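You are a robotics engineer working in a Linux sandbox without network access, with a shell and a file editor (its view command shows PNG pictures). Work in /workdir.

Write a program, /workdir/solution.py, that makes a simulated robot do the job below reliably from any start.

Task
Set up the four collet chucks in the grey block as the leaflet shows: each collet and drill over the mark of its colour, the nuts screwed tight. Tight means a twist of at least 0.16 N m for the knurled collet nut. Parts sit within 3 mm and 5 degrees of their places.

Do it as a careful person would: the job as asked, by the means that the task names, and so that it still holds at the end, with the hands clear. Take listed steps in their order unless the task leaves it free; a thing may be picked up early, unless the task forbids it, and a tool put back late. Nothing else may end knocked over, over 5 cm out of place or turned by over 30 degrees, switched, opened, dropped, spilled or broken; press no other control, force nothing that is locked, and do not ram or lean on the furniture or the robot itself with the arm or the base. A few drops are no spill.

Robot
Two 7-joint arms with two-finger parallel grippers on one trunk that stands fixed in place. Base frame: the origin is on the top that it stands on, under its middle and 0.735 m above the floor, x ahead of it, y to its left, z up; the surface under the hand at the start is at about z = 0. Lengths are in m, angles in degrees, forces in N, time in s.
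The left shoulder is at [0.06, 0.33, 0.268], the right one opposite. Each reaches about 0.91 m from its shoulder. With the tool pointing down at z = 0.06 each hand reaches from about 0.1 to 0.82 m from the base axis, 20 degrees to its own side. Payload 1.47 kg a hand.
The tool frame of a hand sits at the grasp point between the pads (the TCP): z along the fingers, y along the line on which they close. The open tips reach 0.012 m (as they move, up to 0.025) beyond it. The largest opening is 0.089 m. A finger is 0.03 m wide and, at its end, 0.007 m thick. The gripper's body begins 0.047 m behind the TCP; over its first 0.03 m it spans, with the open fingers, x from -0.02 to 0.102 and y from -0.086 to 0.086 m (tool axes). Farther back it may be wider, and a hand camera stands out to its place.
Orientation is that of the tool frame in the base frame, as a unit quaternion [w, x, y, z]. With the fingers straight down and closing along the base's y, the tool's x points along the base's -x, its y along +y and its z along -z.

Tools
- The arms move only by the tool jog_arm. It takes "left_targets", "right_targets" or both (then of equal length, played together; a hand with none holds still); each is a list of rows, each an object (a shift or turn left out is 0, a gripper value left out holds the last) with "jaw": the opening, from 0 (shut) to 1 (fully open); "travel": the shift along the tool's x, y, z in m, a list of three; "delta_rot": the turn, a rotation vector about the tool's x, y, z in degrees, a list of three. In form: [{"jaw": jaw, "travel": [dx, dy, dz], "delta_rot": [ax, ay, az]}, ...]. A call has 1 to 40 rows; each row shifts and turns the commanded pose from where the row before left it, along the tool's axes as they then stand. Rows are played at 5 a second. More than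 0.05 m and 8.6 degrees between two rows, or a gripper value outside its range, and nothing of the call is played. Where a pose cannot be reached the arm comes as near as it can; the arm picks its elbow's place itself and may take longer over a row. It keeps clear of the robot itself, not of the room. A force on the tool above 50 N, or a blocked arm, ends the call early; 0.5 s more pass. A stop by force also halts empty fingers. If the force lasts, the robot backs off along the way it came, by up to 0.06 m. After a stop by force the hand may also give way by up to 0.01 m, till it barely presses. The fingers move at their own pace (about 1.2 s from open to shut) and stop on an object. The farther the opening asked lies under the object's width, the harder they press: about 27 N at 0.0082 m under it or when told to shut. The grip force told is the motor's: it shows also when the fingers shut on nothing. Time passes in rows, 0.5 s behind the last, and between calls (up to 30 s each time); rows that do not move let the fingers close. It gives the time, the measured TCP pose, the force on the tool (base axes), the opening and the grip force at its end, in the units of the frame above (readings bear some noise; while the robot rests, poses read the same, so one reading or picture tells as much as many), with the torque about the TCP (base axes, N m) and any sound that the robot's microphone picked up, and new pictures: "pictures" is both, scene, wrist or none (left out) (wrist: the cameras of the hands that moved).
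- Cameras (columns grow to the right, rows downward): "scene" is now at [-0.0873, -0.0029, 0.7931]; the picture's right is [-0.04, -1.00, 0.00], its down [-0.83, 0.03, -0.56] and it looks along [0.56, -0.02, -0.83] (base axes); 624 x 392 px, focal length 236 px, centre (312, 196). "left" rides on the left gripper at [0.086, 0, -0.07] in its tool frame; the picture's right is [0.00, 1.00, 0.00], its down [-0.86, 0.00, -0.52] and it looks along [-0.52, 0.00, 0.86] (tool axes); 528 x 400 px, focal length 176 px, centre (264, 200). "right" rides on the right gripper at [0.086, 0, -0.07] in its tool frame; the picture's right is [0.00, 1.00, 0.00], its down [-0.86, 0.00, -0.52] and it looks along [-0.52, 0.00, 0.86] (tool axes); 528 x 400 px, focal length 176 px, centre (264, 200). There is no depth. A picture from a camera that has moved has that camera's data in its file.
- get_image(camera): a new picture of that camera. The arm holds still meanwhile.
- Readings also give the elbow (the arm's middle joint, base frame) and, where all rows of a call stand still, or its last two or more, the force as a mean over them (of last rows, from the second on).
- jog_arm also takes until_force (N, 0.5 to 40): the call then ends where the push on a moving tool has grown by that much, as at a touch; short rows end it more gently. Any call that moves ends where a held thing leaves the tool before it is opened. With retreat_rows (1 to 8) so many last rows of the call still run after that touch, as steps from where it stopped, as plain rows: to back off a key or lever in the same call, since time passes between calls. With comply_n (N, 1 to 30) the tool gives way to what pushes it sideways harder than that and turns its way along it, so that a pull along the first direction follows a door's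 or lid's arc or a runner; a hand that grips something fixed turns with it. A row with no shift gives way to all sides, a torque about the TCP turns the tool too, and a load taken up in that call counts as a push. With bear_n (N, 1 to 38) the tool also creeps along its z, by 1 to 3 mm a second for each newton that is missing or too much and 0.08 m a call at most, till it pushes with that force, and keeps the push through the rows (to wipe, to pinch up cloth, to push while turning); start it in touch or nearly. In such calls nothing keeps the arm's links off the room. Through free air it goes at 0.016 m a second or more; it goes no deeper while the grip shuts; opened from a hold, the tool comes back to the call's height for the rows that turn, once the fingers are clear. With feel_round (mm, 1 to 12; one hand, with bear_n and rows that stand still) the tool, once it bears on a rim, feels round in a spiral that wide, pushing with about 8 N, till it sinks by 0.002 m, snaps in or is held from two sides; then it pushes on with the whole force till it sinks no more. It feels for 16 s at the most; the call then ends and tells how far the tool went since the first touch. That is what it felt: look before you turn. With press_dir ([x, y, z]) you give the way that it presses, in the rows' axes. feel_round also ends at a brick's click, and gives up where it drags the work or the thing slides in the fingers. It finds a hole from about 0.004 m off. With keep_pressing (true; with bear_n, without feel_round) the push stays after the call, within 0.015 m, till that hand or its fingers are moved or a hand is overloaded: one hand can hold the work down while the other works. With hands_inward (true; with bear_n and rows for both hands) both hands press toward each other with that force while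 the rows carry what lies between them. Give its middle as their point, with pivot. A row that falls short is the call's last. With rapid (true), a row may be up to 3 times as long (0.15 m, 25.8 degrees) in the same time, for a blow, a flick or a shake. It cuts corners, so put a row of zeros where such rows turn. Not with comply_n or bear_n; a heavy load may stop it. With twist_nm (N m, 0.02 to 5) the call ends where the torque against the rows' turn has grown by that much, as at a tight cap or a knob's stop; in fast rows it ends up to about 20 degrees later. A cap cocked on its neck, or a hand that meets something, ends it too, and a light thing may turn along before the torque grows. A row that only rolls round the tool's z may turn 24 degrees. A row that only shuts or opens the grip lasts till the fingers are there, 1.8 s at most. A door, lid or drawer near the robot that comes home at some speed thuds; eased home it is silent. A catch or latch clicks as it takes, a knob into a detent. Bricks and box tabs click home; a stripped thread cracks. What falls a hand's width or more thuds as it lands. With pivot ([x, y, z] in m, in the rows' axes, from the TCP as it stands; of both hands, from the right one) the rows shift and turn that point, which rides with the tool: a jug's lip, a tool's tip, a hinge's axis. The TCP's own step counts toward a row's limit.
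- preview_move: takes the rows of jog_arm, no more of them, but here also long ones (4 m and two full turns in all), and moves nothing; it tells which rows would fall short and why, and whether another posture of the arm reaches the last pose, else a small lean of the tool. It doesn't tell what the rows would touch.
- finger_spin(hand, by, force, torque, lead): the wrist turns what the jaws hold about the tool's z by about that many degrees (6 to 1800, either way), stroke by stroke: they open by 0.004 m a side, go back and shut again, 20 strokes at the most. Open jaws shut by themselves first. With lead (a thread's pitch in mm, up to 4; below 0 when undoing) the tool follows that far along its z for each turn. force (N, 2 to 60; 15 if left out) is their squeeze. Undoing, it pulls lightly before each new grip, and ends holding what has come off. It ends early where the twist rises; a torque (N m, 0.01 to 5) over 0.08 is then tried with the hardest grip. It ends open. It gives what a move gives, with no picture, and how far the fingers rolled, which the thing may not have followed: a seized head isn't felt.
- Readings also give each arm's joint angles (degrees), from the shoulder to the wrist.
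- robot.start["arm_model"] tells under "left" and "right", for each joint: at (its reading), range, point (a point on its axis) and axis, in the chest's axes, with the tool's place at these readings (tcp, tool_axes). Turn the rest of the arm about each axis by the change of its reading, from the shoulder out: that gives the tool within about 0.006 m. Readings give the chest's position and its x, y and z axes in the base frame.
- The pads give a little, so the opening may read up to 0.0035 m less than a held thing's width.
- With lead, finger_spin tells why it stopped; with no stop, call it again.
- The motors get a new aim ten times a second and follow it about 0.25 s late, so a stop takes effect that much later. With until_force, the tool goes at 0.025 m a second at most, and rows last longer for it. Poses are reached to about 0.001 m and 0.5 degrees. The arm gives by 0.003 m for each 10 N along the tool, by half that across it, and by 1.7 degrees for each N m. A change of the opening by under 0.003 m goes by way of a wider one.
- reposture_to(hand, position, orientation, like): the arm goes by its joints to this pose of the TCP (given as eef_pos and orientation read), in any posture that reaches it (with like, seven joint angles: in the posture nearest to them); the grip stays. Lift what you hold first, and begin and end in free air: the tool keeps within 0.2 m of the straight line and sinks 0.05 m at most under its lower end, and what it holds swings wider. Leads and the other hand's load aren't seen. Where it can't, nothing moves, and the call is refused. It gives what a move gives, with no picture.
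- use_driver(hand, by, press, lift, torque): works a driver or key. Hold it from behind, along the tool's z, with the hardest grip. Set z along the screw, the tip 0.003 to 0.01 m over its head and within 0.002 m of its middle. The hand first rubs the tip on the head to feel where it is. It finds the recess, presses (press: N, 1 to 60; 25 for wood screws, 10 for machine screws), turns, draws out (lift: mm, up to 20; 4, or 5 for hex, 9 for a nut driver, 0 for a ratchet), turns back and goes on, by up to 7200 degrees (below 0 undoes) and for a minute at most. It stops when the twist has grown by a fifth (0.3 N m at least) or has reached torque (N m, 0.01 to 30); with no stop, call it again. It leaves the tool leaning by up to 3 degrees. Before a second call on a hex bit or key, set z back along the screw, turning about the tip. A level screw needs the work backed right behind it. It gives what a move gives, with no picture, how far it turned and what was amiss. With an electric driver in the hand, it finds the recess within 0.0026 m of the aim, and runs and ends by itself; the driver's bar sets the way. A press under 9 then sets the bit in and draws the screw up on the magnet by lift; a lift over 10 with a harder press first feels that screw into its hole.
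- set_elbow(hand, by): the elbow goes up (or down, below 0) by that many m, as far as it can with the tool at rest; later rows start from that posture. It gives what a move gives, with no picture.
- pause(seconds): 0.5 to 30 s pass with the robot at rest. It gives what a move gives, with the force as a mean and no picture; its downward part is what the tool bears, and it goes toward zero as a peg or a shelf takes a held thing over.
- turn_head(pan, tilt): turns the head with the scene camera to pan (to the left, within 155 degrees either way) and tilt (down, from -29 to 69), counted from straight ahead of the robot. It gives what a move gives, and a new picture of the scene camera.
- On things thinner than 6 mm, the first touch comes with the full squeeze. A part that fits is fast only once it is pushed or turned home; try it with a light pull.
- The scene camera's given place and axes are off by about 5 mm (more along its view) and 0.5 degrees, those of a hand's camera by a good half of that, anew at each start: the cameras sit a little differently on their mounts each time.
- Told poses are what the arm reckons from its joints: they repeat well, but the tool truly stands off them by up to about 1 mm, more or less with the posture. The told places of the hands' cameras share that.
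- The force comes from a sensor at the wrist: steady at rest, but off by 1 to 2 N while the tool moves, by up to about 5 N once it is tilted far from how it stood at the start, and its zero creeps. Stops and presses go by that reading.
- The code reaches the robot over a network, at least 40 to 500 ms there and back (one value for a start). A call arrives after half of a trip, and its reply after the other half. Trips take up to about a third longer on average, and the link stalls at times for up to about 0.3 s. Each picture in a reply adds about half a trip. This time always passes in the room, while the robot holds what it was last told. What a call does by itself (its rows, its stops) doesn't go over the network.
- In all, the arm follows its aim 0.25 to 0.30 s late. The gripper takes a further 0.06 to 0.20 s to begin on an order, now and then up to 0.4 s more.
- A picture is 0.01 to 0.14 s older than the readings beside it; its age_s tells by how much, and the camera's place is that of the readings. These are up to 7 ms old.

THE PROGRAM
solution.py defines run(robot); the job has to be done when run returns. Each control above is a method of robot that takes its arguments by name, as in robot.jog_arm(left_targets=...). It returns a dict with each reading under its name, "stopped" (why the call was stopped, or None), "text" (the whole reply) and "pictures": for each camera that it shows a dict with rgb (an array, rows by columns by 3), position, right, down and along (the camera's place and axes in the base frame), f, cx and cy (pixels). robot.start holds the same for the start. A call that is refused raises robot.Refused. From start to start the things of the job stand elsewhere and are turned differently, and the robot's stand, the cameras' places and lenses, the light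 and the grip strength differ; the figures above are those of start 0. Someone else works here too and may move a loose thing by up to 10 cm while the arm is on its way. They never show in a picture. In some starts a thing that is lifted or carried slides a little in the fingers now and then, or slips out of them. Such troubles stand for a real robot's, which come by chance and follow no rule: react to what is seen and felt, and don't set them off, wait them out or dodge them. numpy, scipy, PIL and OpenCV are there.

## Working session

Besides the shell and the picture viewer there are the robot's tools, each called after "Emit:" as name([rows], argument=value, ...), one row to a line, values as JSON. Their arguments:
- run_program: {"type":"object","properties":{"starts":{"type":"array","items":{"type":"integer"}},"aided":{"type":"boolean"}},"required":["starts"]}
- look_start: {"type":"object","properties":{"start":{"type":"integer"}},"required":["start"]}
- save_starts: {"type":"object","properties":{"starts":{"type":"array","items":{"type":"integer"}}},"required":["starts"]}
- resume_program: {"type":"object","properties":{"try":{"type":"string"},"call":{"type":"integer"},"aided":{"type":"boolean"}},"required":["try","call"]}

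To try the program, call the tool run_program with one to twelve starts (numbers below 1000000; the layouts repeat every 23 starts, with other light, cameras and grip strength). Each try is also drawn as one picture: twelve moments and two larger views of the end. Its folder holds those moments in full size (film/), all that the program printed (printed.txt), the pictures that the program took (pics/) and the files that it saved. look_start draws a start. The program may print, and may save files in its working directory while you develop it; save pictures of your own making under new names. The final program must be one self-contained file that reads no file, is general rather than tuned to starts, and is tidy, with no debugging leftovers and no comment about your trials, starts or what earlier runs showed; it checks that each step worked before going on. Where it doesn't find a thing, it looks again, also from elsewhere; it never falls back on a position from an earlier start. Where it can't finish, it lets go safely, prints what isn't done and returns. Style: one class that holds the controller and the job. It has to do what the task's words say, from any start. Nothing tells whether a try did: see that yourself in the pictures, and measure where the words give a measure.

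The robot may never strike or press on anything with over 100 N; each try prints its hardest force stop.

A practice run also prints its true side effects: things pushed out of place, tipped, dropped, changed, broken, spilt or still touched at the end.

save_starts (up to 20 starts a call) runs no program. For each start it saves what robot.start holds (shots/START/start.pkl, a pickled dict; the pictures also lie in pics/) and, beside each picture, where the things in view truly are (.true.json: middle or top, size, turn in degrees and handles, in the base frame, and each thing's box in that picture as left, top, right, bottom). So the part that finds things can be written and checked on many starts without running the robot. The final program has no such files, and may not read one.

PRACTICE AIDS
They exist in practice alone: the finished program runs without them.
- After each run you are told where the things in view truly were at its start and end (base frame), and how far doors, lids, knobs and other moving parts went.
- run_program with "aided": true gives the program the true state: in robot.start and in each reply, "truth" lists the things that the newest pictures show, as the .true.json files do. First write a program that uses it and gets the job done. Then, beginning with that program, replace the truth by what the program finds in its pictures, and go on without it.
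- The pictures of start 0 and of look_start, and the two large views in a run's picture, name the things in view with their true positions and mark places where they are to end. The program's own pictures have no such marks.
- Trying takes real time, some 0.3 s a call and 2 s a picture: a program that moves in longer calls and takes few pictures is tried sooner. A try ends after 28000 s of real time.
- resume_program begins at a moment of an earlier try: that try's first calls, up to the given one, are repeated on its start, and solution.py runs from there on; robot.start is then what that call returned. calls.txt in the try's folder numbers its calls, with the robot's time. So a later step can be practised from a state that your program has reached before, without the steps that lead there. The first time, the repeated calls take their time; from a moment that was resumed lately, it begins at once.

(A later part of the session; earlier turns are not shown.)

Emit:
run_program(starts=[15,16,17,18,19,20,22,9], aided=true)

```text
start 15: the program ran to its end; ended at 960 s after 533 calls; force stops 0; side effects: none; picture: runs/023_start15/film.png
truly, at the start (base frame, m): collet chuck middle [0.409, -0.411, 0.048], turned 139.0 degrees; six millimetre collet middle [0.562, 0.12, 0.018], turned 80.0 degrees; six millimetre drill middle [0.356, 0.18, 0.05], turned 82.0 degrees; collet chuck middle [0.439, -0.333, 0.048], turned 89.0 degrees; eight millimetre collet middle [0.423, 0.324, 0.018], turned 102.0 degrees; eight millimetre drill middle [0.366, 0.255, 0.053], turned 82.0 degrees; collet chuck middle [0.334, -0.383, 0.048], turned 169.0 degrees; ten millimetre collet middle [0.55, 0.289, 0.018], turned 94.0 degrees; ten millimetre drill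 middle [0.35, 0.142, 0.056], turned 82.0 degrees; collet chuck middle [0.365, -0.304, 0.048], turned 34.0 degrees; twelve millimetre collet middle [0.539, 0.204, 0.018], turned 103.0 degrees; twelve millimetre drill middle [0.361, 0.217, 0.059], turned 82.0 degrees; knurled collet nut middle [0.504, -0.167, 0.012], turned -23.0 degrees; knurled collet nut middle [0.534, -0.088, 0.012], turned 25.0 degrees; knurled collet nut middle [0.547, -0.021, 0.012], turned -3.0 degrees; knurled collet nut middle [0.48, 0.132, 0.012], turned -10.0 degrees
truly, at the end (base frame, m): collet chuck middle [0.41, -0.173, 0.049], turned 89.0 degrees; six millimetre collet middle [0.41, -0.173, 0.088], turned 90.0 degrees; six millimetre drill middle [0.356, 0.18, 0.05], turned 82.0 degrees; collet chuck middle [0.41, -0.022, 0.049], turned 89.0 degrees; eight millimetre collet middle [0.447, 0.145, 0.018], turned -68.0 degrees; eight millimetre drill middle [0.366, 0.255, 0.053], turned 82.0 degrees; collet chuck middle [0.41, -0.098, 0.049], turned 90.0 degrees; ten millimetre collet middle [0.41, -0.023, 0.088], turned 106.0 degrees; ten millimetre drill middle [0.35, 0.142, 0.056], turned 82.0 degrees; collet chuck middle [0.41, 0.053, 0.049], turned 90.0 degrees; twelve millimetre collet middle [0.41, 0.053, 0.088], turned 112.0 degrees; twelve millimetre drill middle [0.409, 0.052, 0.124], turned 12.0 degrees; knurled collet nut middle [0.504, -0.167, 0.012], turned -23.0 degrees; knurled collet nut middle [0.534, -0.088, 0.012], turned 25.0 degrees; knurled collet nut middle [0.547, -0.021, 0.012], turned -3.0 degrees; knurled collet nut middle [0.41, 0.053, 0.098], turned 0.0 degrees
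The collet for the yellow mark: stopped in row 13 (left hand): the held thing left the tool; the commanded pose is now the measured one
The collet for the yellow mark: it was not found
The collet for the yellow mark: it was not found
The drill for the red mark: it is no longer where it was seen
The drill for the red mark: there is no room to take it
The drill for the green mark: it was not found
The drill for the red mark: there is no room to take it
The drill for the green mark: there is no room to take it
The drill for the red mark: there is no room to take it
The drill for the green mark: there is no room to take it
Not done: the collet at the yellow mark is not set; the drill at the red mark is not set; the drill at the yellow mark is not set; the drill at the green mark is not set; the nut at the red mark is not set; the nut at the yellow mark is not set; the nut at the green mark is not set; the nut at the red mark is not tight; the nut at the yellow mark is not tight; the nut at the green mark is not tight; the nut at the blue mark is not tight.

start 16: the program ran to its end; ended at 687 s after 456 calls; force stops 0; side effects: none; picture: runs/023_start16/film.png
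truly, at the start (base frame, m): collet chuck middle [0.504, -0.277, 0.048], turned 141.0 degrees; six millimetre collet middle [0.572, 0.28, 0.018], turned 70.0 degrees; six millimetre drill middle [0.345, 0.331, 0.05], turned 62.0 degrees; collet chuck middle [0.532, -0.197, 0.048], turned 91.0 degrees; eight millimetre collet middle [0.446, 0.343, 0.018], turned 115.0 degrees; eight millimetre drill middle [0.381, 0.398, 0.053], turned 62.0 degrees; collet chuck middle [0.428, -0.25, 0.048], turned 171.0 degrees; ten millimetre collet middle [0.506, 0.422, 0.018], turned 88.0 degrees; ten millimetre drill middle [0.327, 0.297, 0.056], turned 62.0 degrees; collet chuck middle [0.456, -0.171, 0.048], turned 36.0 degrees; twelve millimetre collet middle [0.455, 0.222, 0.018], turned 88.0 degrees; twelve millimetre drill middle [0.363, 0.364, 0.059], turned 62.0 degrees; knurled collet nut middle [0.57, -0.077, 0.012], turned 2.0 degrees; knurled collet nut middle [0.479, -0.059, 0.012], turned -20.0 degrees; knurled collet nut middle [0.521, 0.061, 0.012], turned -6.0 degrees; knurled collet nut middle [0.53, 0.153, 0.012], turned -30.0 degrees
truly, at the end (base frame, m): collet chuck middle [0.41, -0.073, 0.049], turned 91.0 degrees; six millimetre collet middle [0.409, -0.073, 0.088], turned 28.0 degrees; six millimetre drill middle [0.409, -0.073, 0.115], turned 42.0 degrees; collet chuck middle [0.41, 0.078, 0.049], turned 90.0 degrees; eight millimetre collet middle [0.41, 0.002, 0.088], turned -120.0 degrees; eight millimetre drill middle [0.41, 0.002, 0.118], turned 42.0 degrees; collet chuck middle [0.41, 0.002, 0.049], turned 91.0 degrees; ten millimetre collet middle [0.432, 0.232, 0.012], turned 136.0 degrees; ten millimetre drill middle [0.327, 0.297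, 0.056], turned 62.0 degrees; collet chuck middle [0.41, 0.153, 0.049], turned 90.0 degrees; twelve millimetre collet middle [0.455, 0.222, 0.018], turned 88.0 degrees; twelve millimetre drill middle [0.363, 0.364, 0.059], turned 62.0 degrees; knurled collet nut middle [0.57, -0.077, 0.012], turned 2.0 degrees; knurled collet nut middle [0.479, -0.059, 0.012], turned -20.0 degrees; knurled collet nut middle [0.41, -0.073, 0.098], turned 14.0 degrees; knurled collet nut middle [0.41, 0.002, 0.098], turned -18.0 degrees
The collet for the red mark: it is no longer where it was seen
The collet for the red mark: stopped: the held thing left the tool; the commanded pose is now the measured one
The collet for the yellow mark: stopped: the held thing left the tool; the commanded pose is now the measured one
The collet for the yellow mark: stopped: the held thing left the tool; the commanded pose is now the measured one
The collet for the green mark: stopped: the held thing left the tool; the commanded pose is now the measured one
The collet for the green mark: there is no room to take it
The collet for the blue mark: there is no room to take it
The collet for the green mark: there is no room to take it
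The collet for the blue mark: there is no room to take it
The collet for the green mark: there is no room to take it
The collet for the blue mark: there is no room to take it
Not done: the collet at the green mark is not set; the collet at the blue mark is not set; the drill at the green mark is not set; the drill at the blue mark is not set; the nut at the green mark is not set; the nut at the blue mark is not set; the nut at the red mark is not tight; the nut at the yellow mark is not tight; the nut at the green mark is not tight; the nut at the blue mark is not tight.

start 17: the program ran to its end; ended at 1261 s after 754 calls; force stops 0; side effects: none; picture: runs/023_start17/film.png
truly, at the start (base frame, m): collet chuck middle [0.486, -0.302, 0.048], turned -173.0 degrees; six millimetre collet middle [0.467, 0.169, 0.018], turned 76.0 degrees; six millimetre drill middle [0.345, 0.278, 0.05], turned 68.0 degrees; collet chuck middle [0.447, -0.228, 0.048], turned 137.0 degrees; eight millimetre collet middle [0.559, 0.277, 0.018], turned 71.0 degrees; eight millimetre drill middle [0.373, 0.349, 0.053], turned 68.0 degrees; collet chuck middle [0.415, -0.339, 0.048], turned -143.0 degrees; ten millimetre collet middle [0.509, 0.373, 0.018], turned 130.0 degrees; ten millimetre drill middle [0.331, 0.243, 0.056], turned 68.0 degrees; collet chuck middle [0.376, -0.264, 0.048], turned 82.0 degrees; twelve millimetre collet middle [0.482, 0.232, 0.018], turned 93.0 degrees; twelve millimetre drill middle [0.359, 0.314, 0.059], turned 68.0 degrees; knurled collet nut middle [0.535, -0.112, 0.012], turned 9.0 degrees; knurled collet nut middle [0.528, -0.035, 0.012], turned 25.0 degrees; knurled collet nut middle [0.469, 0.108, 0.012],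 turned 3.0 degrees; knurled collet nut middle [0.547, 0.167, 0.012], turned 14.0 degrees
truly, at the end (base frame, m): collet chuck middle [0.41, -0.072, 0.049], turned -89.0 degrees; six millimetre collet middle [0.471, 0.157, 0.012], turned 48.0 degrees; six millimetre drill middle [0.345, 0.278, 0.05], turned 68.0 degrees; collet chuck middle [0.41, 0.078, 0.049], turned 89.0 degrees; eight millimetre collet middle [0.41, 0.003, 0.088], turned 77.0 degrees; eight millimetre drill middle [0.409, 0.003, 0.118], turned 43.0 degrees; collet chuck middle [0.41, 0.153, 0.049], turned -90.0 degrees; ten millimetre collet middle [0.41, 0.078, 0.088], turned 135.0 degrees; ten millimetre drill middle [0.41, 0.078, 0.121], turned 49.0 degrees; collet chuck middle [0.41, 0.003, 0.049], turned -89.0 degrees; twelve millimetre collet middle [0.41, 0.153, 0.088], turned 107.0 degrees; twelve millimetre drill middle [0.409, 0.153, 0.124], turned 48.0 degrees; knurled collet nut middle [0.41, 0.003, 0.098], turned -1.0 degrees; knurled collet nut middle [0.41, 0.078, 0.098], turned 85.0 degrees; knurled collet nut middle [0.47, 0.106, 0.012], turned 2.0 degrees; knurled collet nut middle [0.41, 0.153, 0.098], turned 23.0 degrees
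The chuck for the blue mark: stopped in row 15 (right hand): the held thing left the tool; the commanded pose is now the measured one
The chuck for the blue mark: it did not go into its seat
The chuck for the blue mark: it did not go into its seat
The chuck for the blue mark: it did not go into its seat
The chuck for the green mark: it is no longer where it was seen
The chuck for the green mark: it did not go into its seat
The chuck for the yellow mark: stopped: the held thing left the tool; the commanded pose is now the measured one
The chuck for the red mark: stopped: the held thing left the tool; the commanded pose is now the measured one
The collet for the red mark: stopped in row 1 (left hand): the held thing left the tool; the commanded pose is now the measured one
The collet for the red mark: stopped: the held thing left the tool; the commanded pose is now the measured one
The collet for the red mark: there is no room to take it
The collet for the red mark: there is no room to take it
The collet for the red mark: there is no room to take it
Not done: the collet at the red mark is not set; the drill at the red mark is not set; the nut at the red mark is not set; the nut at the red mark is not tight; the nut at the yellow mark is not tight; the nut at the green mark is not tight; the nut at the blue mark is not tight.

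start 18: the program ran to its end; ended at 1129 s after 701 calls; force stops 0; side effects: none; picture: runs/023_start18/film.png
truly, at the start (base frame, m): collet chuck middle [0.487, -0.284, 0.048], turned -174.0 degrees; six millimetre collet middle [0.563, 0.202, 0.018], turned 65.0 degrees; six millimetre drill middle [0.325, 0.317, 0.05], turned 95.0 degrees; collet chuck middle [0.45, -0.208, 0.048], turned 136.0 degrees; eight millimetre collet middle [0.489, 0.416, 0.018], turned 102.0 degrees; eight millimetre drill middle [0.319, 0.393, 0.053], turned 95.0 degrees; collet chuck middle [0.414, -0.319, 0.048], turned -144.0 degrees; ten millimetre collet middle [0.442, 0.428, 0.018], turned 77.0 degrees; ten millimetre drill middle [0.328, 0.279, 0.056], turned 95.0 degrees; collet chuck middle [0.378, -0.243, 0.048], turned 81.0 degrees; twelve millimetre collet middle [0.437, 0.252, 0.018], turned 92.0 degrees; twelve millimetre drill middle [0.322, 0.355, 0.059], turned 95.0 degrees; knurled collet nut middle [0.555, -0.089, 0.012], turned -27.0 degrees; knurled collet nut middle [0.474, -0.049, 0.012], turned 38.0 degrees; knurled collet nut middle [0.514, 0.027, 0.012], turned 19.0 degrees; knurled collet nut middle [0.496, 0.144, 0.012], turned 15.0 degrees
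truly, at the end (base frame, m): collet chuck middle [0.41, 0.003, 0.049], turned -88.0 degrees; six millimetre collet middle [0.41, -0.072, 0.088], turned 75.0 degrees; six millimetre drill middle [0.41, -0.072, 0.115], turned 143.0 degrees; collet chuck middle [0.41, 0.153, 0.049], turned 90.0 degrees; eight millimetre collet middle [0.41, 0.003, 0.088], turned -42.0 degrees; eight millimetre drill middle [0.41, 0.003, 0.118], turned 145.0 degrees; collet chuck middle [0.41, -0.072, 0.049], turned -90.0 degrees; ten millimetre collet middle [0.41, 0.078, 0.088], turned 88.0 degrees; ten millimetre drill middle [0.41, 0.078, 0.121], turned 16.0 degrees; collet chuck middle [0.41, 0.078, 0.049], turned 91.0 degrees; twelve millimetre collet middle [0.41, 0.152, 0.088], turned -90.0 degrees; twelve millimetre drill middle [0.486, 0.801, 0.006], turned -96.0 degrees; knurled collet nut middle [0.555, -0.089, 0.012], turned -27.0 degrees; knurled collet nut middle [0.41, -0.072, 0.098], turned 27.0 degrees; knurled collet nut middle [0.41, 0.003, 0.098], turned -45.0 degrees; knurled collet nut middle [0.41, 0.078, 0.098], turned 24.0 degrees
The collet for the yellow mark: stopped: the held thing left the tool; the commanded pose is now the measured one
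The collet for the blue mark: stopped in row 2 (left hand): the held thing left the tool; the commanded pose is now the measured one
The collet for the blue mark: stopped in row 3 (left hand): the held thing left the tool; the commanded pose is now the measured one
The drill for the green mark: stopped: the held thing left the tool; the commanded pose is now the measured one
The drill for the green mark: it is no longer where it was seen
The drill for the blue mark: stopped: the held thing left the tool; the commanded pose is now the measured one
The drill for the blue mark: it was not found
The drill for the blue mark: it was not found
Not done: the drill at the blue mark is not set; the nut at the blue mark is not set; the nut at the red mark is not tight; the nut at the yellow mark is not tight; the nut at the green mark is not tight; the nut at the blue mark is not tight.

start 19: the program ran to its end; ended at 1344 s after 593 calls; force stops 0; side effects: none; picture: runs/023_start19/film.png
truly, at the start (base frame, m): collet chuck middle [0.524, -0.27, 0.048], turned 164.0 degrees; six millimetre collet middle [0.548, 0.27, 0.018], turned 82.0 degrees; six millimetre drill middle [0.347, 0.3, 0.05], turned 79.0 degrees; collet chuck middle [0.518, -0.186, 0.048], turned 114.0 degrees; eight millimetre collet middle [0.429, 0.413, 0.018], turned 91.0 degrees; eight millimetre drill middle [0.361, 0.375, 0.053], turned 79.0 degrees; collet chuck middle [0.444, -0.275, 0.048], turned -166.0 degrees; ten millimetre collet middle [0.57, 0.332, 0.018], turned 86.0 degrees; ten millimetre drill middle [0.34, 0.263, 0.056], turned 79.0 degrees; collet chuck middle [0.438, -0.192, 0.048], turned 59.0 degrees; twelve millimetre collet middle [0.442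, 0.341, 0.018], turned 104.0 degrees; twelve millimetre drill middle [0.354, 0.337, 0.059], turned 79.0 degrees; knurled collet nut middle [0.49, -0.083, 0.012], turned -11.0 degrees; knurled collet nut middle [0.491, 0.019, 0.012], turned -1.0 degrees; knurled collet nut middle [0.5, 0.09, 0.012], turned -4.0 degrees; knurled collet nut middle [0.482, 0.207, 0.012], turned 29.0 degrees
truly, at the end (base frame, m): collet chuck middle [0.41, 0.078, 0.049], turned 90.0 degrees; six millimetre collet middle [0.548, 0.27, 0.018], turned 82.0 degrees; six millimetre drill middle [0.346, 0.3, 0.05], turned 80.0 degrees; collet chuck middle [0.41, 0.153, 0.049], turned -89.0 degrees; eight millimetre collet middle [0.41, 0.003, 0.088], turned 104.0 degrees; eight millimetre drill middle [0.41, 0.003, 0.118], turned 139.0 degrees; collet chuck middle [0.41, 0.003, 0.049], turned -89.0 degrees; ten millimetre collet middle [0.41, 0.078, 0.088], turned 98.0 degrees; ten millimetre drill middle [0.41, 0.077, 0.121], turned 130.0 degrees; collet chuck middle [0.277, -0.149, 0.024], turned 78.0 degrees; twelve millimetre collet middle [0.409, 0.153, 0.088], turned 113.0 degrees; twelve millimetre drill middle [0.409, 0.153, 0.124], turned 49.0 degrees; knurled collet nut middle [0.485, -0.072, 0.012], turned -7.0 degrees; knurled collet nut middle [0.41, 0.003, 0.098], turned 9.0 degrees; knurled collet nut middle [0.41, 0.078, 0.098], turned -15.0 degrees; knurled collet nut middle [0.41, 0.153, 0.098], turned 39.0 degrees
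The chuck for the blue mark: stopped: the held thing left the tool; the commanded pose is now the measured one
The chuck for the blue mark: there is no room to set it in
The chuck for the green mark: stopped: the held thing left the tool; the commanded pose is now the measured one
The chuck for the red mark: it was not found
The chuck for the red mark: it was not found
Not done: the chuck at the red mark is not set; the collet at the red mark is not set; the drill at the red mark is not set; the nut at the red mark is not set; the nut at the red mark is not tight; the nut at the yellow mark is not tight; the nut at the green mark is not tight; the nut at the blue mark is not tight.

start 20: the program ran to its end; ended at 1757 s after 1161 calls; force stops 0; side effects: none; picture: runs/023_start20/film.png
truly, at the start (base frame, m): collet chuck middle [0.463, -0.345, 0.048], turned 140.0 degrees; six millimetre collet middle [0.57, 0.313, 0.018], turned 73.0 degrees; six millimetre drill middle [0.299, 0.337, 0.05], turned 98.0 degrees; collet chuck middle [0.492, -0.266, 0.048], turned 90.0 degrees; eight millimetre collet middle [0.394, 0.289, 0.018], turned 73.0 degrees; eight millimetre drill middle [0.289, 0.412, 0.053], turned 98.0 degrees; collet chuck middle [0.388, -0.317, 0.048], turned 170.0 degrees; ten millimetre collet middle [0.462, 0.432, 0.018], turned 107.0 degrees; ten millimetre drill middle [0.304, 0.299, 0.056], turned 98.0 degrees; collet chuck middle [0.417, -0.239, 0.048], turned 35.0 degrees; twelve millimetre collet middle [0.533, 0.182, 0.018], turned 123.0 degrees; twelve millimetre drill middle [0.294, 0.374, 0.059], turned 98.0 degrees; knurled collet nut middle [0.519, -0.125, 0.012], turned -7.0 degrees; knurled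 collet nut middle [0.542, -0.034, 0.012], turned -18.0 degrees; knurled collet nut middle [0.542, 0.044, 0.012], turned 8.0 degrees; knurled collet nut middle [0.47, 0.211, 0.012], turned 8.0 degrees
truly, at the end (base frame, m): collet chuck middle [0.463, -0.345, 0.048], turned 140.0 degrees; six millimetre collet middle [0.57, 0.313, 0.018], turned 73.0 degrees; six millimetre drill middle [0.299, 0.337, 0.05], turned 98.0 degrees; collet chuck middle [0.492, -0.266, 0.048], turned 90.0 degrees; eight millimetre collet middle [0.394, 0.289, 0.018], turned 73.0 degrees; eight millimetre drill middle [0.289, 0.412, 0.053], turned 98.0 degrees; collet chuck middle [0.388, -0.317, 0.048], turned 170.0 degrees; ten millimetre collet middle [0.462, 0.432, 0.018], turned 107.0 degrees; ten millimetre drill middle [0.304, 0.299, 0.056], turned 98.0 degrees; collet chuck middle [0.559, -0.188, 0.02], turned 28.0 degrees; twelve millimetre collet middle [0.533, 0.182, 0.018], turned 123.0 degrees; twelve millimetre drill middle [0.294, 0.374, 0.059], turned 98.0 degrees; knurled collet nut middle [0.535, -0.115, 0.012], turned 2.0 degrees; knurled collet nut middle [0.542, -0.034, 0.012], turned -18.0 degrees; knurled collet nut middle [0.542, 0.044, 0.012], turned 8.0 degrees; knurled collet nut middle [0.47, 0.211, 0.012], turned 8.0 degrees
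The chuck for the blue mark: stopped: the held thing left the tool; the commanded pose is now the measured one
The chuck for the blue mark: stopped: the held thing left the tool; the commanded pose is now the measured one
Not done: the chuck at the red mark is not set; the chuck at the yellow mark is not set; the chuck at the green mark is not set; the chuck at the blue mark is not set; the collet at the red mark is not set; the collet at the yellow mark is not set; the collet at the green mark is not set; the collet at the blue mark is not set; the drill at the red mark is not set; the drill at the yellow mark is not set; the drill at the green mark is not set; the drill at the blue mark is not set; the nut at the red mark is not set; the nut at the yellow mark is not set; the nut at the green mark is not set; the nut at the blue mark is not set; the nut at the red mark is not tight; the nut at the yellow mark is not tight; the nut at the green mark is not tight; the nut at the blue mark is not tight.

start 22: the program ran to its end; ended at 818 s after 530 calls; force stops 0; side effects: none; picture: runs/023_start22/film.png
truly, at the start (base frame, m): collet chuck middle [0.427, -0.332, 0.048], turned 171.0 degrees; six millimetre collet middle [0.566, 0.3, 0.018], turned 89.0 degrees; six millimetre drill middle [0.328, 0.343, 0.05], turned 114.0 degrees; collet chuck middle [0.411, -0.25, 0.048], turned 121.0 degrees; eight millimetre collet middle [0.412, 0.413, 0.018], turned 83.0 degrees; eight millimetre drill middle [0.297, 0.412, 0.053], turned 114.0 degrees; collet chuck middle [0.348, -0.347, 0.048], turned -159.0 degrees; ten millimetre collet middle [0.479, 0.417, 0.018], turned 123.0 degrees; ten millimetre drill middle [0.343, 0.308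, 0.056], turned 114.0 degrees; collet chuck middle [0.333, -0.265, 0.048], turned 66.0 degrees; twelve millimetre collet middle [0.44, 0.287, 0.018], turned 111.0 degrees; twelve millimetre drill middle [0.312, 0.377, 0.059], turned 114.0 degrees; knurled collet nut middle [0.524, -0.103, 0.012], turned -37.0 degrees; knurled collet nut middle [0.498, -0.021, 0.012], turned -23.0 degrees; knurled collet nut middle [0.523, 0.075, 0.012], turned 0.0 degrees; knurled collet nut middle [0.494, 0.218, 0.012], turned -15.0 degrees
truly, at the end (base frame, m): collet chuck middle [0.41, 0.003, 0.049], turned 91.0 degrees; six millimetre collet middle [0.41, -0.072, 0.088], turned 26.0 degrees; six millimetre drill middle [0.41, -0.073, 0.115], turned 111.0 degrees; collet chuck middle [0.41, 0.153, 0.049], turned 89.0 degrees; eight millimetre collet middle [0.409, 0.003, 0.088], turned 93.0 degrees; eight millimetre drill middle [0.409, 0.003, 0.118], turned -17.0 degrees; collet chuck middle [0.41, -0.073, 0.049], turned -90.0 degrees; ten millimetre collet middle [0.411, 0.077, 0.088], turned 137.0 degrees; ten millimetre drill middle [0.356, 0.023, 0.005], turned -1.0 degrees; collet chuck middle [0.41, 0.077, 0.049], turned 91.0 degrees; twelve millimetre collet middle [0.409, 0.152, 0.088], turned 122.0 degrees; twelve millimetre drill middle [0.409, 0.152, 0.124], turned 123.0 degrees; knurled collet nut middle [0.524, -0.103, 0.012], turned -37.0 degrees; knurled collet nut middle [0.41, -0.073, 0.098], turned 37.0 degrees; knurled collet nut middle [0.41, 0.003, 0.098], turned 12.0 degrees; knurled collet nut middle [0.41, 0.153, 0.098], turned -5.0 degrees
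The collet for the red mark: stopped: the held thing left the tool; the commanded pose is now the measured one
The collet for the red mark: it is no longer where it was seen
The collet for the red mark: stopped: the held thing left the tool; the commanded pose is now the measured one
The drill for the red mark: stopped: the held thing left the tool; the commanded pose is now the measured one
The drill for the yellow mark: stopped: the held thing left the tool; the commanded pose is now the measured one
The drill for the yellow mark: stopped: the held thing left the tool; the commanded pose is now the measured one
The drill for the green mark: it does not sit in its seat
The drill for the green mark: there is no room to take it
The drill for the green mark: there is no room to take it
The drill for the green mark: there is no room to take it
Not done: the drill at the green mark is not set; the nut at the green mark is not set; the nut at the red mark is not tight; the nut at the yellow mark is not tight; the nut at the green mark is not tight; the nut at the blue mark is not tight.

start 9: the program ran to its end; ended at 1074 s after 606 calls; force stops 0; side effects: none; picture: runs/023_start9/film.png
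truly, at the start (base frame, m): collet chuck middle [0.45, -0.371, 0.048], turned -169.0 degrees; six millimetre collet middle [0.566, 0.156, 0.018], turned 66.0 degrees; six millimetre drill middle [0.357, 0.194, 0.05], turned 84.0 degrees; collet chuck middle [0.408, -0.298, 0.048], turned 141.0 degrees; eight millimetre collet middle [0.432, 0.324, 0.018], turned 100.0 degrees; eight millimetre drill middle [0.365, 0.27, 0.053], turned 84.0 degrees; collet chuck middle [0.382, -0.411, 0.048], turned -139.0 degrees; ten millimetre collet middle [0.498, 0.334, 0.018], turned 110.0 degrees; ten millimetre drill middle [0.353, 0.157, 0.056], turned 84.0 degrees; collet chuck middle [0.339, -0.339, 0.048], turned 86.0 degrees; twelve millimetre collet middle [0.512, 0.11, 0.018], turned 54.0 degrees; twelve millimetre drill middle [0.361, 0.232, 0.059], turned 84.0 degrees; knurled collet nut middle [0.536, -0.172, 0.012], turned -20.0 degrees; knurled collet nut middle [0.467, -0.157, 0.012], turned -11.0 degrees; knurled collet nut middle [0.532, -0.076, 0.012], turned -28.0 degrees; knurled collet nut middle [0.512, 0.012, 0.012], turned -8.0 degrees
truly, at the end (base frame, m): collet chuck middle [0.41, -0.098, 0.049], turned -89.0 degrees; six millimetre collet middle [0.41, -0.173, 0.088], turned 75.0 degrees; six millimetre drill middle [0.41, -0.173, 0.115], turned 139.0 degrees; collet chuck middle [0.408, 0.058, 0.07], turned 163.0 degrees; eight millimetre collet middle [0.41, -0.098, 0.088], turned 106.0 degrees; eight millimetre drill middle [0.409, -0.098, 0.118], turned 143.0 degrees; collet chuck middle [0.41, -0.173, 0.049], turned -89.0 degrees; ten millimetre collet middle [0.409, -0.023, 0.088], turned 120.0 degrees; ten millimetre drill middle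 [0.409, -0.023, 0.121], turned 94.0 degrees; collet chuck middle [0.41, -0.022, 0.049], turned 90.0 degrees; twelve millimetre collet middle [0.537, -0.03, 0.012], turned -92.0 degrees; twelve millimetre drill middle [0.36, 0.232, 0.059], turned 84.0 degrees; knurled collet nut middle [0.521, -0.24, 0.012], turned 57.0 degrees; knurled collet nut middle [0.41, -0.173, 0.098], turned -14.0 degrees; knurled collet nut middle [0.41, -0.098, 0.098], turned 52.0 degrees; knurled collet nut middle [0.41, -0.022, 0.098], turned -88.0 degrees
The chuck for the blue mark: stopped: the held thing left the tool; the commanded pose is now the measured one
The chuck for the blue mark: stopped: the held thing left the tool; the commanded pose is now the measured one
The chuck for the blue mark: it did not go into its seat
The chuck for the green mark: stopped: the held thing left the tool; the commanded pose is now the measured one
The collet for the blue mark: it does not sit in its seat
The collet for the blue mark: there is no room to take it
The collet for the blue mark: there is no room to take it
The collet for the blue mark: there is no room to take it
Not done: the collet at the blue mark is not set; the drill at the blue mark is not set; the nut at the blue mark is not set; the nut at the red mark is not tight; the nut at the yellow mark is not tight; the nut at the green mark is not tight; the nut at the blue mark is not tight.
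```

```bash
cd /workdir && for s in 15 16 17; do echo "#### $s"; grep -E "DROP|TROUBLE|stock|put down|NEAR|ELBOW| > " runs/023_start$s/log.txt | cut -c1-260; done
```

```text
#### 15
  67   79.4 stock 10.25 {('drill', 'red'): 1, ('drill', 'green'): 1} []
 164  238.8    > jog_arm heard: thud
 164  238.8    > jog_arm stopped in row 13 (left hand): the held thing left the tool; the commanded pose is now the measured one
 164  241.9 TROUBLE <run_path>.Trouble: stopped in row 13 (left hand): the held thing left the tool; the commanded pose is now the measured one ['set_all', 'bring', 'bring', 'set_in', 'insert', 'travel', 'move']
 176  254.2 stock 10.9 {('drill', 'red'): 1, ('drill', 'green'): 1, ('collet', 'yellow'): 1} []
 184  270.8 stock 21.28 {('drill', 'green'): 1, ('collet', 'yellow'): 1} [('drill', 'red', [442.0, -187.0, 64.0], [-0.01, 1.0, -0.02])]
 192  300.1 stock 11.46 {('drill', 'green'): 1, ('collet', 'yellow'): 1} [('drill', 'red', [442.0, -187.0, 64.0], [-0.01, 1.0, -0.02])]
 205  328.7 stock 12.1 {('drill', 'green'): 1, ('collet', 'yellow'): 1} [('drill', 'red', [441.0, -195.0, 65.0], [0.0, 1.0, -0.03])]
 213  348.5 stock 12.51 {('drill', 'green'): 1, ('collet', 'yellow'): 1} [('drill', 'red', [442.0, -116.0, 63.0], [-0.0, -1.0, 0.03])]
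 221  367.8 stock 16.05 {('drill', 'green'): 1, ('collet', 'yellow'): 1} [('drill', 'red', [442.0, -115.0, 63.0], [-0.0, -1.0, 0.03])]
 221  367.8 TROUBLE <run_path>.Trouble: it was not found ['set_all', 'search']
 270  450.9 stock 3.76 {('drill', 'green'): 1, ('collet', 'yellow'): 1} [('drill', 'red', [442.0, -107.0, 62.0], [0.01, -1.0, 0.02])]
 288  478.7 stock 6.73 {('drill', 'green'): 1, ('collet', 'yellow'): 1} [('drill', 'red', [442.0, -192.0, 64.0], [-0.0, 1.0, -0.02])]
 306  510.5 stock 15.45 {('drill', 'green'): 1, ('collet', 'yellow'): 1} [('drill', 'red', [442.0, -192.0, 64.0], [-0.0, 1.0, -0.01])]
 324  550.4 stock 14.29 {('drill', 'green'): 1, ('collet', 'yellow'): 1} [('drill', 'red', [441.0, -194.0, 64.0], [-0.0, 1.0, -0.01])]
 342  587.4 stock 14.81 {('drill', 'green'): 1, ('collet', 'yellow'): 1} [('drill', 'red', [441.0, -194.0, 63.0], [-0.0, 1.0, -0.01])]
 355  615.1 stock 18.73 {('drill', 'green'): 1, ('collet', 'yellow'): 1} [('drill', 'red', [441.0, -194.0, 63.0], [-0.0, 1.0, -0.01])]
 355  615.1 TROUBLE <run_path>.Trouble: it was not found ['set_all', 'search']
 361  643.3 TROUBLE <run_path>.Trouble: it is no longer where it was seen ['set_all', 'bring', 'bring', 'pick', 'pick', 'pick', 'come_round']
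 372  656.8 stock 6.86 {('drill', 'green'): 1, ('collet', 'yellow'): 1} [('drill', 'red', [436.0, -210.0, 52.0], [0.0, 1.0, 0.01])]
 372  656.8 TROUBLE <run_path>.Trouble: there is no room to take it ['set_all', 'bring', 'bring']
 382  676.6 stock 2.04 {('drill', 'green'): 1, ('collet', 'yellow'): 1} [('drill', 'red', [434.0, -210.0, 52.0], [0.03, 1.0, 0.02])]
 390  688.1 stock 4.05 {('drill', 'green'): 1, ('collet', 'yellow'): 1} [('drill', 'red', [437.0, -122.0, 54.0], [-0.03, -1.0, -0.02])]
 403  712.3 stock 6.08 {('drill', 'green'): 1, ('collet', 'yellow'): 1} [('drill', 'red', [437.0, -122.0, 54.0], [-0.03, -1.0, -0.02])]
 421  743.5 stock 7.48 {('drill', 'green'): 1, ('collet', 'yellow'): 1} [('drill', 'red', [437.0, -122.0, 54.0], [-0.03, -1.0, -0.02])]
 429  757.7 stock 18.05 {('drill', 'green'): 1, ('collet', 'yellow'): 1} [('drill', 'red', [437.0, -122.0, 55.0], [-0.03, -1.0, -0.03])]
 437  782.9 stock 18.43 {('drill', 'green'): 1, ('collet', 'yellow'): 1} [('drill', 'red', [434.0, -210.0, 52.0], [0.03, 1.0, 0.03])]
 437  782.9 TROUBLE <run_path>.Trouble: it was not found ['set_all', 'search']
 466  842.8 stock 2.12 {('drill', 'green'): 1, ('collet', 'yellow'): 1} [('drill', 'red', [434.0, -210.0, 52.0], [0.03, 1.0, 0.03])]
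 466  842.8 TROUBLE <run_path>.Trouble: there is no room to take it ['set_all', 'bring', 'bring']
 476  857.4 stock 6.06 {('collet', 'yellow'): 1} [('drill', 'red', [435.0, -200.0, 52.0], [0.02, 1.0, 0.03]), ('drill', 'green', [436.0, 1.0, 51.0], [-0.0, -1.0, -0.01])]
 476  857.4 TROUBLE <run_path>.Trouble: there is no room to take it ['set_all', 'bring', 'bring']
 495  889.2 stock 1.29 {('collet', 'yellow'): 1} [('drill', 'red', [437.0, -193.0, 53.0], [-0.0, 1.0, 0.03]), ('drill', 'green', [437.0, 6.0, 51.0], [-0.0, -1.0, -0.01])]
 495  889.2 TROUBLE <run_path>.Trouble: there is no room to take it ['set_all', 'bring', 'bring']
 509  911.7 stock 2.19 {('collet', 'yellow'): 1} [('drill', 'red', [436.0, -194.0, 52.0], [0.0, 1.0, 0.03]), ('drill', 'green', [436.0, 1.0, 51.0], [0.0, -1.0, -0.01])]
 509  911.7 TROUBLE <run_path>.Trouble: there is no room to take it ['set_all', 'bring', 'bring']
#### 16
  64   78.4 stock 11.26 {} []
 135  204.6 TROUBLE <run_path>.Trouble: it is no longer where it was seen ['set_all', 'bring', 'bring', 'pick', 'pick', 'pick', 'come_round']
 146  216.8 stock 0.97 {} []
 159  234.7 DROP collet red [541.45, 216.2, 127.8] [([0.528, 0.197, 0.012], 82)]
 159  234.7 TROUBLE <run_path>.Trouble: stopped: the held thing left the tool; the commanded pose is now the measured one ['set_all', 'bring', 'bring', 'set_in', 'insert', 'travel', 'move']
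 172  251.5 stock 3.5 {} [('collet', 'red', [526.0, 213.0, 7.0], [0.17, -0.97, 0.16])]
 183  271.5 put down [550.0, 250.0, 5.0, 91.0, 0.0]
 197  291.9 stock 0.7 {} [('collet', 'red', [549.0, 272.0, 9.0], [0.0, -0.99, 0.15])]
 230  342.4 DROP collet yellow [446.8, 342.4, 58.2] [([0.445, 0.343, 0.018], 0)]
 230  342.4 TROUBLE <run_path>.Trouble: stopped: the held thing left the tool; the commanded pose is now the measured one ['set_all', 'bring', 'bring', 'pick', 'pick', 'pick', 'move']
 242  357.6 stock 1.0 {} []
 253  374.0    > jog_arm heard: thud
 256  377.3 DROP collet yellow [439.85, 294.0, 127.5] [([0.446, 0.362, 0.012], 82)]
 256  377.3 TROUBLE <run_path>.Trouble: stopped: the held thing left the tool; the commanded pose is now the measured one ['set_all', 'bring', 'bring', 'set_in', 'insert', 'travel', 'move']
 269  392.9 stock 2.61 {} [('collet', 'yellow', [447.0, 344.0, 9.0], [0.05, 0.99, 0.16])]
 281  412.9 put down [490.0, 340.0, 7.0, 101.0, 18.0]
 296  439.6 stock 0.34 {} [('collet', 'yellow', [488.0, 360.0, 8.0], [0.11, -0.98, 0.15])]
 326  485.0    > jog_arm heard: thud
 329  488.7 DROP collet green [480.9, 330.5, 127.9] [([0.432, 0.232, 0.012], 82)]
 329  488.7 TROUBLE <run_path>.Trouble: stopped: the held thing left the tool; the commanded pose is now the measured one ['set_all', 'bring', 'bring', 'set_in', 'insert', 'travel', 'move']
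 341  502.3 stock 4.58 {} [('collet', 'green', [426.0, 217.0, 9.0], [0.4, 0.9, 0.15])]
 341  502.3 TROUBLE <run_path>.Trouble: there is no room to take it ['set_all', 'bring', 'bring']
 342  510.5 TROUBLE <run_path>.Trouble: there is no room to take it ['set_all', 'bring', 'bring']
 351  522.9 stock 0.69 {} [('collet', 'green', [426.0, 216.0, 9.0], [0.39, 0.91, 0.14])]
 351  522.9 TROUBLE <run_path>.Trouble: there is no room to take it ['set_all', 'bring', 'bring']
 361  534.1 stock 0.81 {} [('collet', 'green', [427.0, 216.0, 9.0], [0.37, 0.92, 0.14])]
 361  534.1 TROUBLE <run_path>.Trouble: there is no room to take it ['set_all', 'bring', 'bring']
 371  545.0 stock 0.77 {} [('collet', 'green', [426.0, 216.0, 9.0], [0.37, 0.92, 0.13])]
 371  545.0 TROUBLE <run_path>.Trouble: there is no room to take it ['set_all', 'bring', 'bring']
 381  556.4 stock 0.59 {} [('collet', 'green', [426.0, 216.0, 8.0], [0.38, 0.92, 0.13])]
 381  556.4 TROUBLE <run_path>.Trouble: there is no room to take it ['set_all', 'bring', 'bring']
#### 17
  64   82.8 stock 11.7 {} []
  74  107.1    > jog_arm stopped in row 15 (right hand): the held thing left the tool; the commanded pose is now the measured one
  74  110.7 TROUBLE <run_path>.Trouble: stopped in row 15 (right hand): the held thing left the tool; the commanded pose is now the measured one ['set_all', 'bring', 'bring', 'set_in', 'insert', 'travel', 'move']
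  91  131.8 stock 30.98 {} [('chuck', None, [385.0, -64.0, 69.0], [0.41, 0.91, 0.02])]
 125  209.3 TROUBLE <run_path>.Trouble: it did not go into its seat ['set_all', 'bring', 'bring', 'set_in', 'insert']
 125  209.3 put down [550.0, 71.0, 68.0, 72.0, -38.0]
 150  247.2 stock 15.76 {} [('chuck', None, [561.0, 102.0, 8.0], [-0.25, -0.89, 0.37])]
 187  313.9 TROUBLE <run_path>.Trouble: it did not go into its seat ['set_all', 'bring', 'bring', 'set_in', 'insert']
 187  313.9 put down [550.0, 71.0, 69.0, 72.0, -38.0]
 213  356.5 stock 16.69 {} [('chuck', None, [563.0, 121.0, 8.0], [-0.27, -0.89, 0.37])]
 250  424.9 TROUBLE <run_path>.Trouble: it did not go into its seat ['set_all', 'bring', 'bring', 'set_in', 'insert']
 250  424.9 put down [550.0, 71.0, 69.0, 72.0, -38.0]
 261  445.8 TROUBLE <run_path>.Trouble: it is no longer where it was seen ['set_all', 'bring', 'bring', 'pick', 'pick', 'pick', 'come_round']
 280  470.9 stock 17.99 {} [('chuck', None, [561.0, 101.0, 24.0], [-0.28, -0.96, 0.01])]
 291  504.9 put down [580.0, 71.0, 15.0, 233.0, -0.0]
 314  542.5 stock 0.56 {} [('chuck', None, [594.0, 89.0, 23.0], [-0.59, -0.8, 0.01])]
 351  596.2 TROUBLE <run_path>.Trouble: it did not go into its seat ['set_all', 'bring', 'bring', 'set_in', 'insert']
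 351  596.2 put down [550.0, 71.0, 68.0, 72.0, -38.0]
 376  636.4 stock 16.45 {} [('chuck', None, [568.0, 119.0, 8.0], [-0.24, -0.9, 0.37])]
 411  708.9 DROP chuck None [391.75, -142.49, 129.3] [([0.4, -0.209, 0.044], 16)]
 411  708.9 TROUBLE <run_path>.Trouble: stopped: the held thing left the tool; the commanded pose is now the measured one ['set_all', 'bring', 'bring', 'set_in', 'insert', 'travel', 'move']
 424  725.2 stock 12.55 {} [('chuck', None, [393.0, -198.0, 2.0], [0.17, -0.22, 0.96])]
 457  787.9 DROP chuck None [486.17, -302.22, 104.5] []
 457  787.9 TROUBLE <run_path>.Trouble: stopped: the held thing left the tool; the commanded pose is now the measured one ['set_all', 'bring', 'bring', 'pick', 'pick', 'pick', 'move']
 469  804.2 stock 2.01 {} []
 496  843.8 stock 0.26 {} []
 528  897.9    > jog_arm stopped in row 1 (left hand): the held thing left the tool; the commanded pose is now the measured one
 528  898.8 TROUBLE <run_path>.Trouble: stopped in row 1 (left hand): the held thing left the tool; the commanded pose is now the measured one ['set_all', 'bring', 'bring', 'set_in', 'insert', 'travel', 'move']
 540  912.8 stock 0.8 {} []
 551  930.0    > jog_arm heard: thud
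 554  933.6 DROP collet red [450.4, 95.55, 128.6] [([0.471, 0.157, 0.012], 82)]
 554  933.6 TROUBLE <run_path>.Trouble: stopped: the held thing left the tool; the commanded pose is now the measured one ['set_all', 'bring', 'bring', 'set_in', 'insert', 'travel', 'move']
 574  963.4 stock 4.76 {} [('collet', 'red', [466.0, 141.0, 9.0], [0.39, 0.91, 0.16])]
 574  963.4 TROUBLE <run_path>.Trouble: there is no room to take it ['set_all', 'bring', 'bring']
 638 1060.0 stock 0.65 {} [('collet', 'red', [463.0, 143.0, 8.0], [0.5, 0.85, 0.15])]
 638 1060.0 TROUBLE <run_path>.Trouble: there is no room to take it ['set_all', 'bring', 'bring']
 648 1071.2 stock 0.33 {} [('collet', 'red', [462.0, 142.0, 9.0], [0.5, 0.86, 0.14])]
 648 1071.2 TROUBLE <run_path>.Trouble: there is no room to take it ['set_all', 'bring', 'bring']
```

```bash
cd /workdir && head -40 runs/023_start15/log.txt | cut -c1-220; grep -m12 -E "spot|blobs" runs/022_start15/log.txt
```

```text
  23   33.5 calibrated left [409.41, -59.51] 0.16 [-1.58, 3.15, 2.54] [-0.03, 0.08, -0.21] 1.0 1686
  56   70.5 calibrated right [409.01, -60.65] -0.09 [0.0, -0.6, 1.38] [0.07, -0.36, -0.16] 1.0 1672
  67   79.4 blobs dark [0.33, 0.31, 0.28, 0.24, 0.21, 0.2, 0.2]
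  67   79.4 spot chuck None [(0.84, 138), (0.84, 138), (0.82, 131), (0.81, 130), (0.77, 108), (0.76, 108)]
  67   79.4 blobs dark [0.44, 0.44, 0.43, 0.42, 0.29, 0.25, 0.22]
  67   79.4 spot nut None [(0.86, 71), (0.81, 64), (0.8, 69), (0.78, 59), (0.42, 7), (0.27, 15)]
  67   79.4 blobs band of red [0.18, 0.16, 0.12, 0.11]
  67   79.4 spot drill red [(0.26, 14), (0.24, 13), (0.2, 11), (0.17, 10)]
  67   79.4 blobs band of yellow [0.37, 0.22, 0.15, 0.11]
  67   79.4 spot drill yellow [(0.59, 37), (0.29, 17), (0.22, 12), (0.19, 11)]
  67   79.4 blobs band of green [0.25, 0.16, 0.04]
  67   79.4 spot drill green [(0.21, 16), (0.2, 15), (0.15, 12)]
  67   79.4 blobs band of blue [0.21, 0.18, 0.11, 0.1]
  67   79.4 spot drill blue [(0.65, 49), (0.28, 20), (0.27, 20), (0.2, 15)]
  67   79.4 blobs red [0.42]
  67   79.4 spot collet red [(0.94, 56)]
  67   79.4 blobs yellow [0.39]
  67   79.4 spot collet yellow [(0.93, 50)]
  67   79.4 blobs green [0.36]
  67   79.4 spot collet green [(0.88, 55)]
  67   79.4 blobs blue [0.34, 0.04, 0.04]
  67   79.4 spot collet blue [(0.89, 54), (0.45, 3), (0.24, 11)]
  67   79.4 stock 10.25 {('drill', 'red'): 1, ('drill', 'green'): 1} []
  67   79.4 == bring chuck blue v023
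  72   95.2 sight chuck None [-0.2, -0.4, -0.0] 0.81 158.0 1.0 err [-1.1, -0.7, -0.2] tilt 0 yaw 34.0
  75   98.6 sight chuck None [-0.3, -0.1, -0.1] 0.88 227.0 1.0 err [-1.4, -0.8, -0.2] tilt 0 yaw 34.0
  77  101.8 picked chuck right [364.0, -305.0, 65.0, 160.0, 0.0] slant 0.06 31.7 [2.8, -24.5, 2.1, 158.1, 1.4, 46.2, 23.8]
  82  108.9 held chuck 0.51 -0.37 0.25 0.94
  84  115.2 lowered chuck blue [0.0, 0.0] 0.0 5.26 [-1.7, -1.8, 3.2]
  86  117.8 == bring chuck green v026
  90  121.8 sight chuck None [0.0, -0.2, 0.0] 0.93 183.0 1.0 err [-0.6, -0.3, -0.2] tilt 0 yaw 89.0
  92  124.3 sight chuck None [-0.1, 0.1, -0.1] 0.88 227.0 1.0 err [-0.7, -0.1, -0.3] tilt 0 yaw 89.0
  94  127.3 picked chuck right [438.0, -333.0, 65.0, 190.0, 0.0] slant -0.01 31.2 [0.0, -8.9, -0.4, 144.4, -0.1, 44.5, -10.4]
  97  132.2 held chuck 0.15 0.38 -2.8 0.9
  99  139.2 lowered chuck green [0.0, 0.0] 0.0 5.87 [0.0, 0.1, -2.6]
 101  141.6 == bring chuck yellow v029
 105  146.5 sight chuck None [-0.3, -0.2, 0.0] 0.9 175.0 1.0 err [-0.5, 0.4, -0.1] tilt 0 yaw 169.0
 107  149.1 sight chuck None [-0.1, -0.3, -0.0] 0.89 228.0 1.0 err [-0.6, 0.0, -0.2] tilt 0 yaw 169.0
 109  152.3 picked chuck right [334.0, -382.0, 65.0, 230.0, 0.0] slant -0.16 31.7 [-9.3, -30.8, -1.5, 162.6, -1.2, 48.2, -59.7]
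 113  158.6 held chuck 0.13 -0.06 -0.32 0.92
  67   82.6 spot chuck None [(np.float64(0.83), 136.66666666666666, 0.86), (np.float64(0.82), 131.66666666666666, 0.84), (np.float64(0.8), 112.66666666666667, 0.83), (np.float64(0.78), 105.0, 0.84), (np.float64(0.25), 44.666666666666664, 0.43), (np.float64(0.19), 36.333333333333336, 0.44), (np.float64(0.19), 37.0, 0.33)]
  67   82.6 spot nut None [(np.float64(0.86), 71.0, 0.86), (np.float64(0.82), 65.0, 0.83), (np.float64(0.8), 61.0, 0.8), (np.float64(0.79), 69.0, 0.81), (np.float64(0.36), 19.0, 0.57), (0.0, 0.0, 0.35), (0.0, 0.0, 0.38)]
  67   82.6 spot drill red [(np.float64(0.68), 37.333333333333336, 0.71), (np.float64(0.23), 13.0, 0.43)]
  67   82.6 spot drill yellow [(np.float64(0.68), 42.666666666666664, 0.71), (np.float64(0.27), 15.0, 0.43)]
  67   82.6 spot drill green [(np.float64(0.64), 43.0, 0.75), (np.float64(0.21), 16.0, 0.34)]
  67   82.6 spot drill blue [(np.float64(0.67), 39.333333333333336, 0.7), (np.float64(0.27), 16.333333333333332, 0.25)]
  67   82.6 spot collet red [(np.float64(0.93), 55.666666666666664, 0.97)]
  67   82.6 spot collet yellow [(np.float64(0.9), 48.666666666666664, 0.97)]
  67   82.6 spot collet green [(np.float64(0.89), 56.666666666666664, 0.96)]
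  67   82.6 spot collet blue [(np.float64(0.91), 56.0, 0.97)]
  93  126.5 spot chuck None [(np.float64(0.29), 42.0, 0.49), (np.float64(0.21), 34.666666666666664, 0.35), (np.float64(0.18), 20.0, 0.37)]
  93  126.5 spot chuck None [(np.float64(0.48), 10.333333333333334, 0.43), (np.float64(0.47), 18.666666666666668, 0.46), (np.float64(0.35), 22.333333333333332, 0.52), (np.float64(0.29), 29.666666666666668, 0.5)]
```

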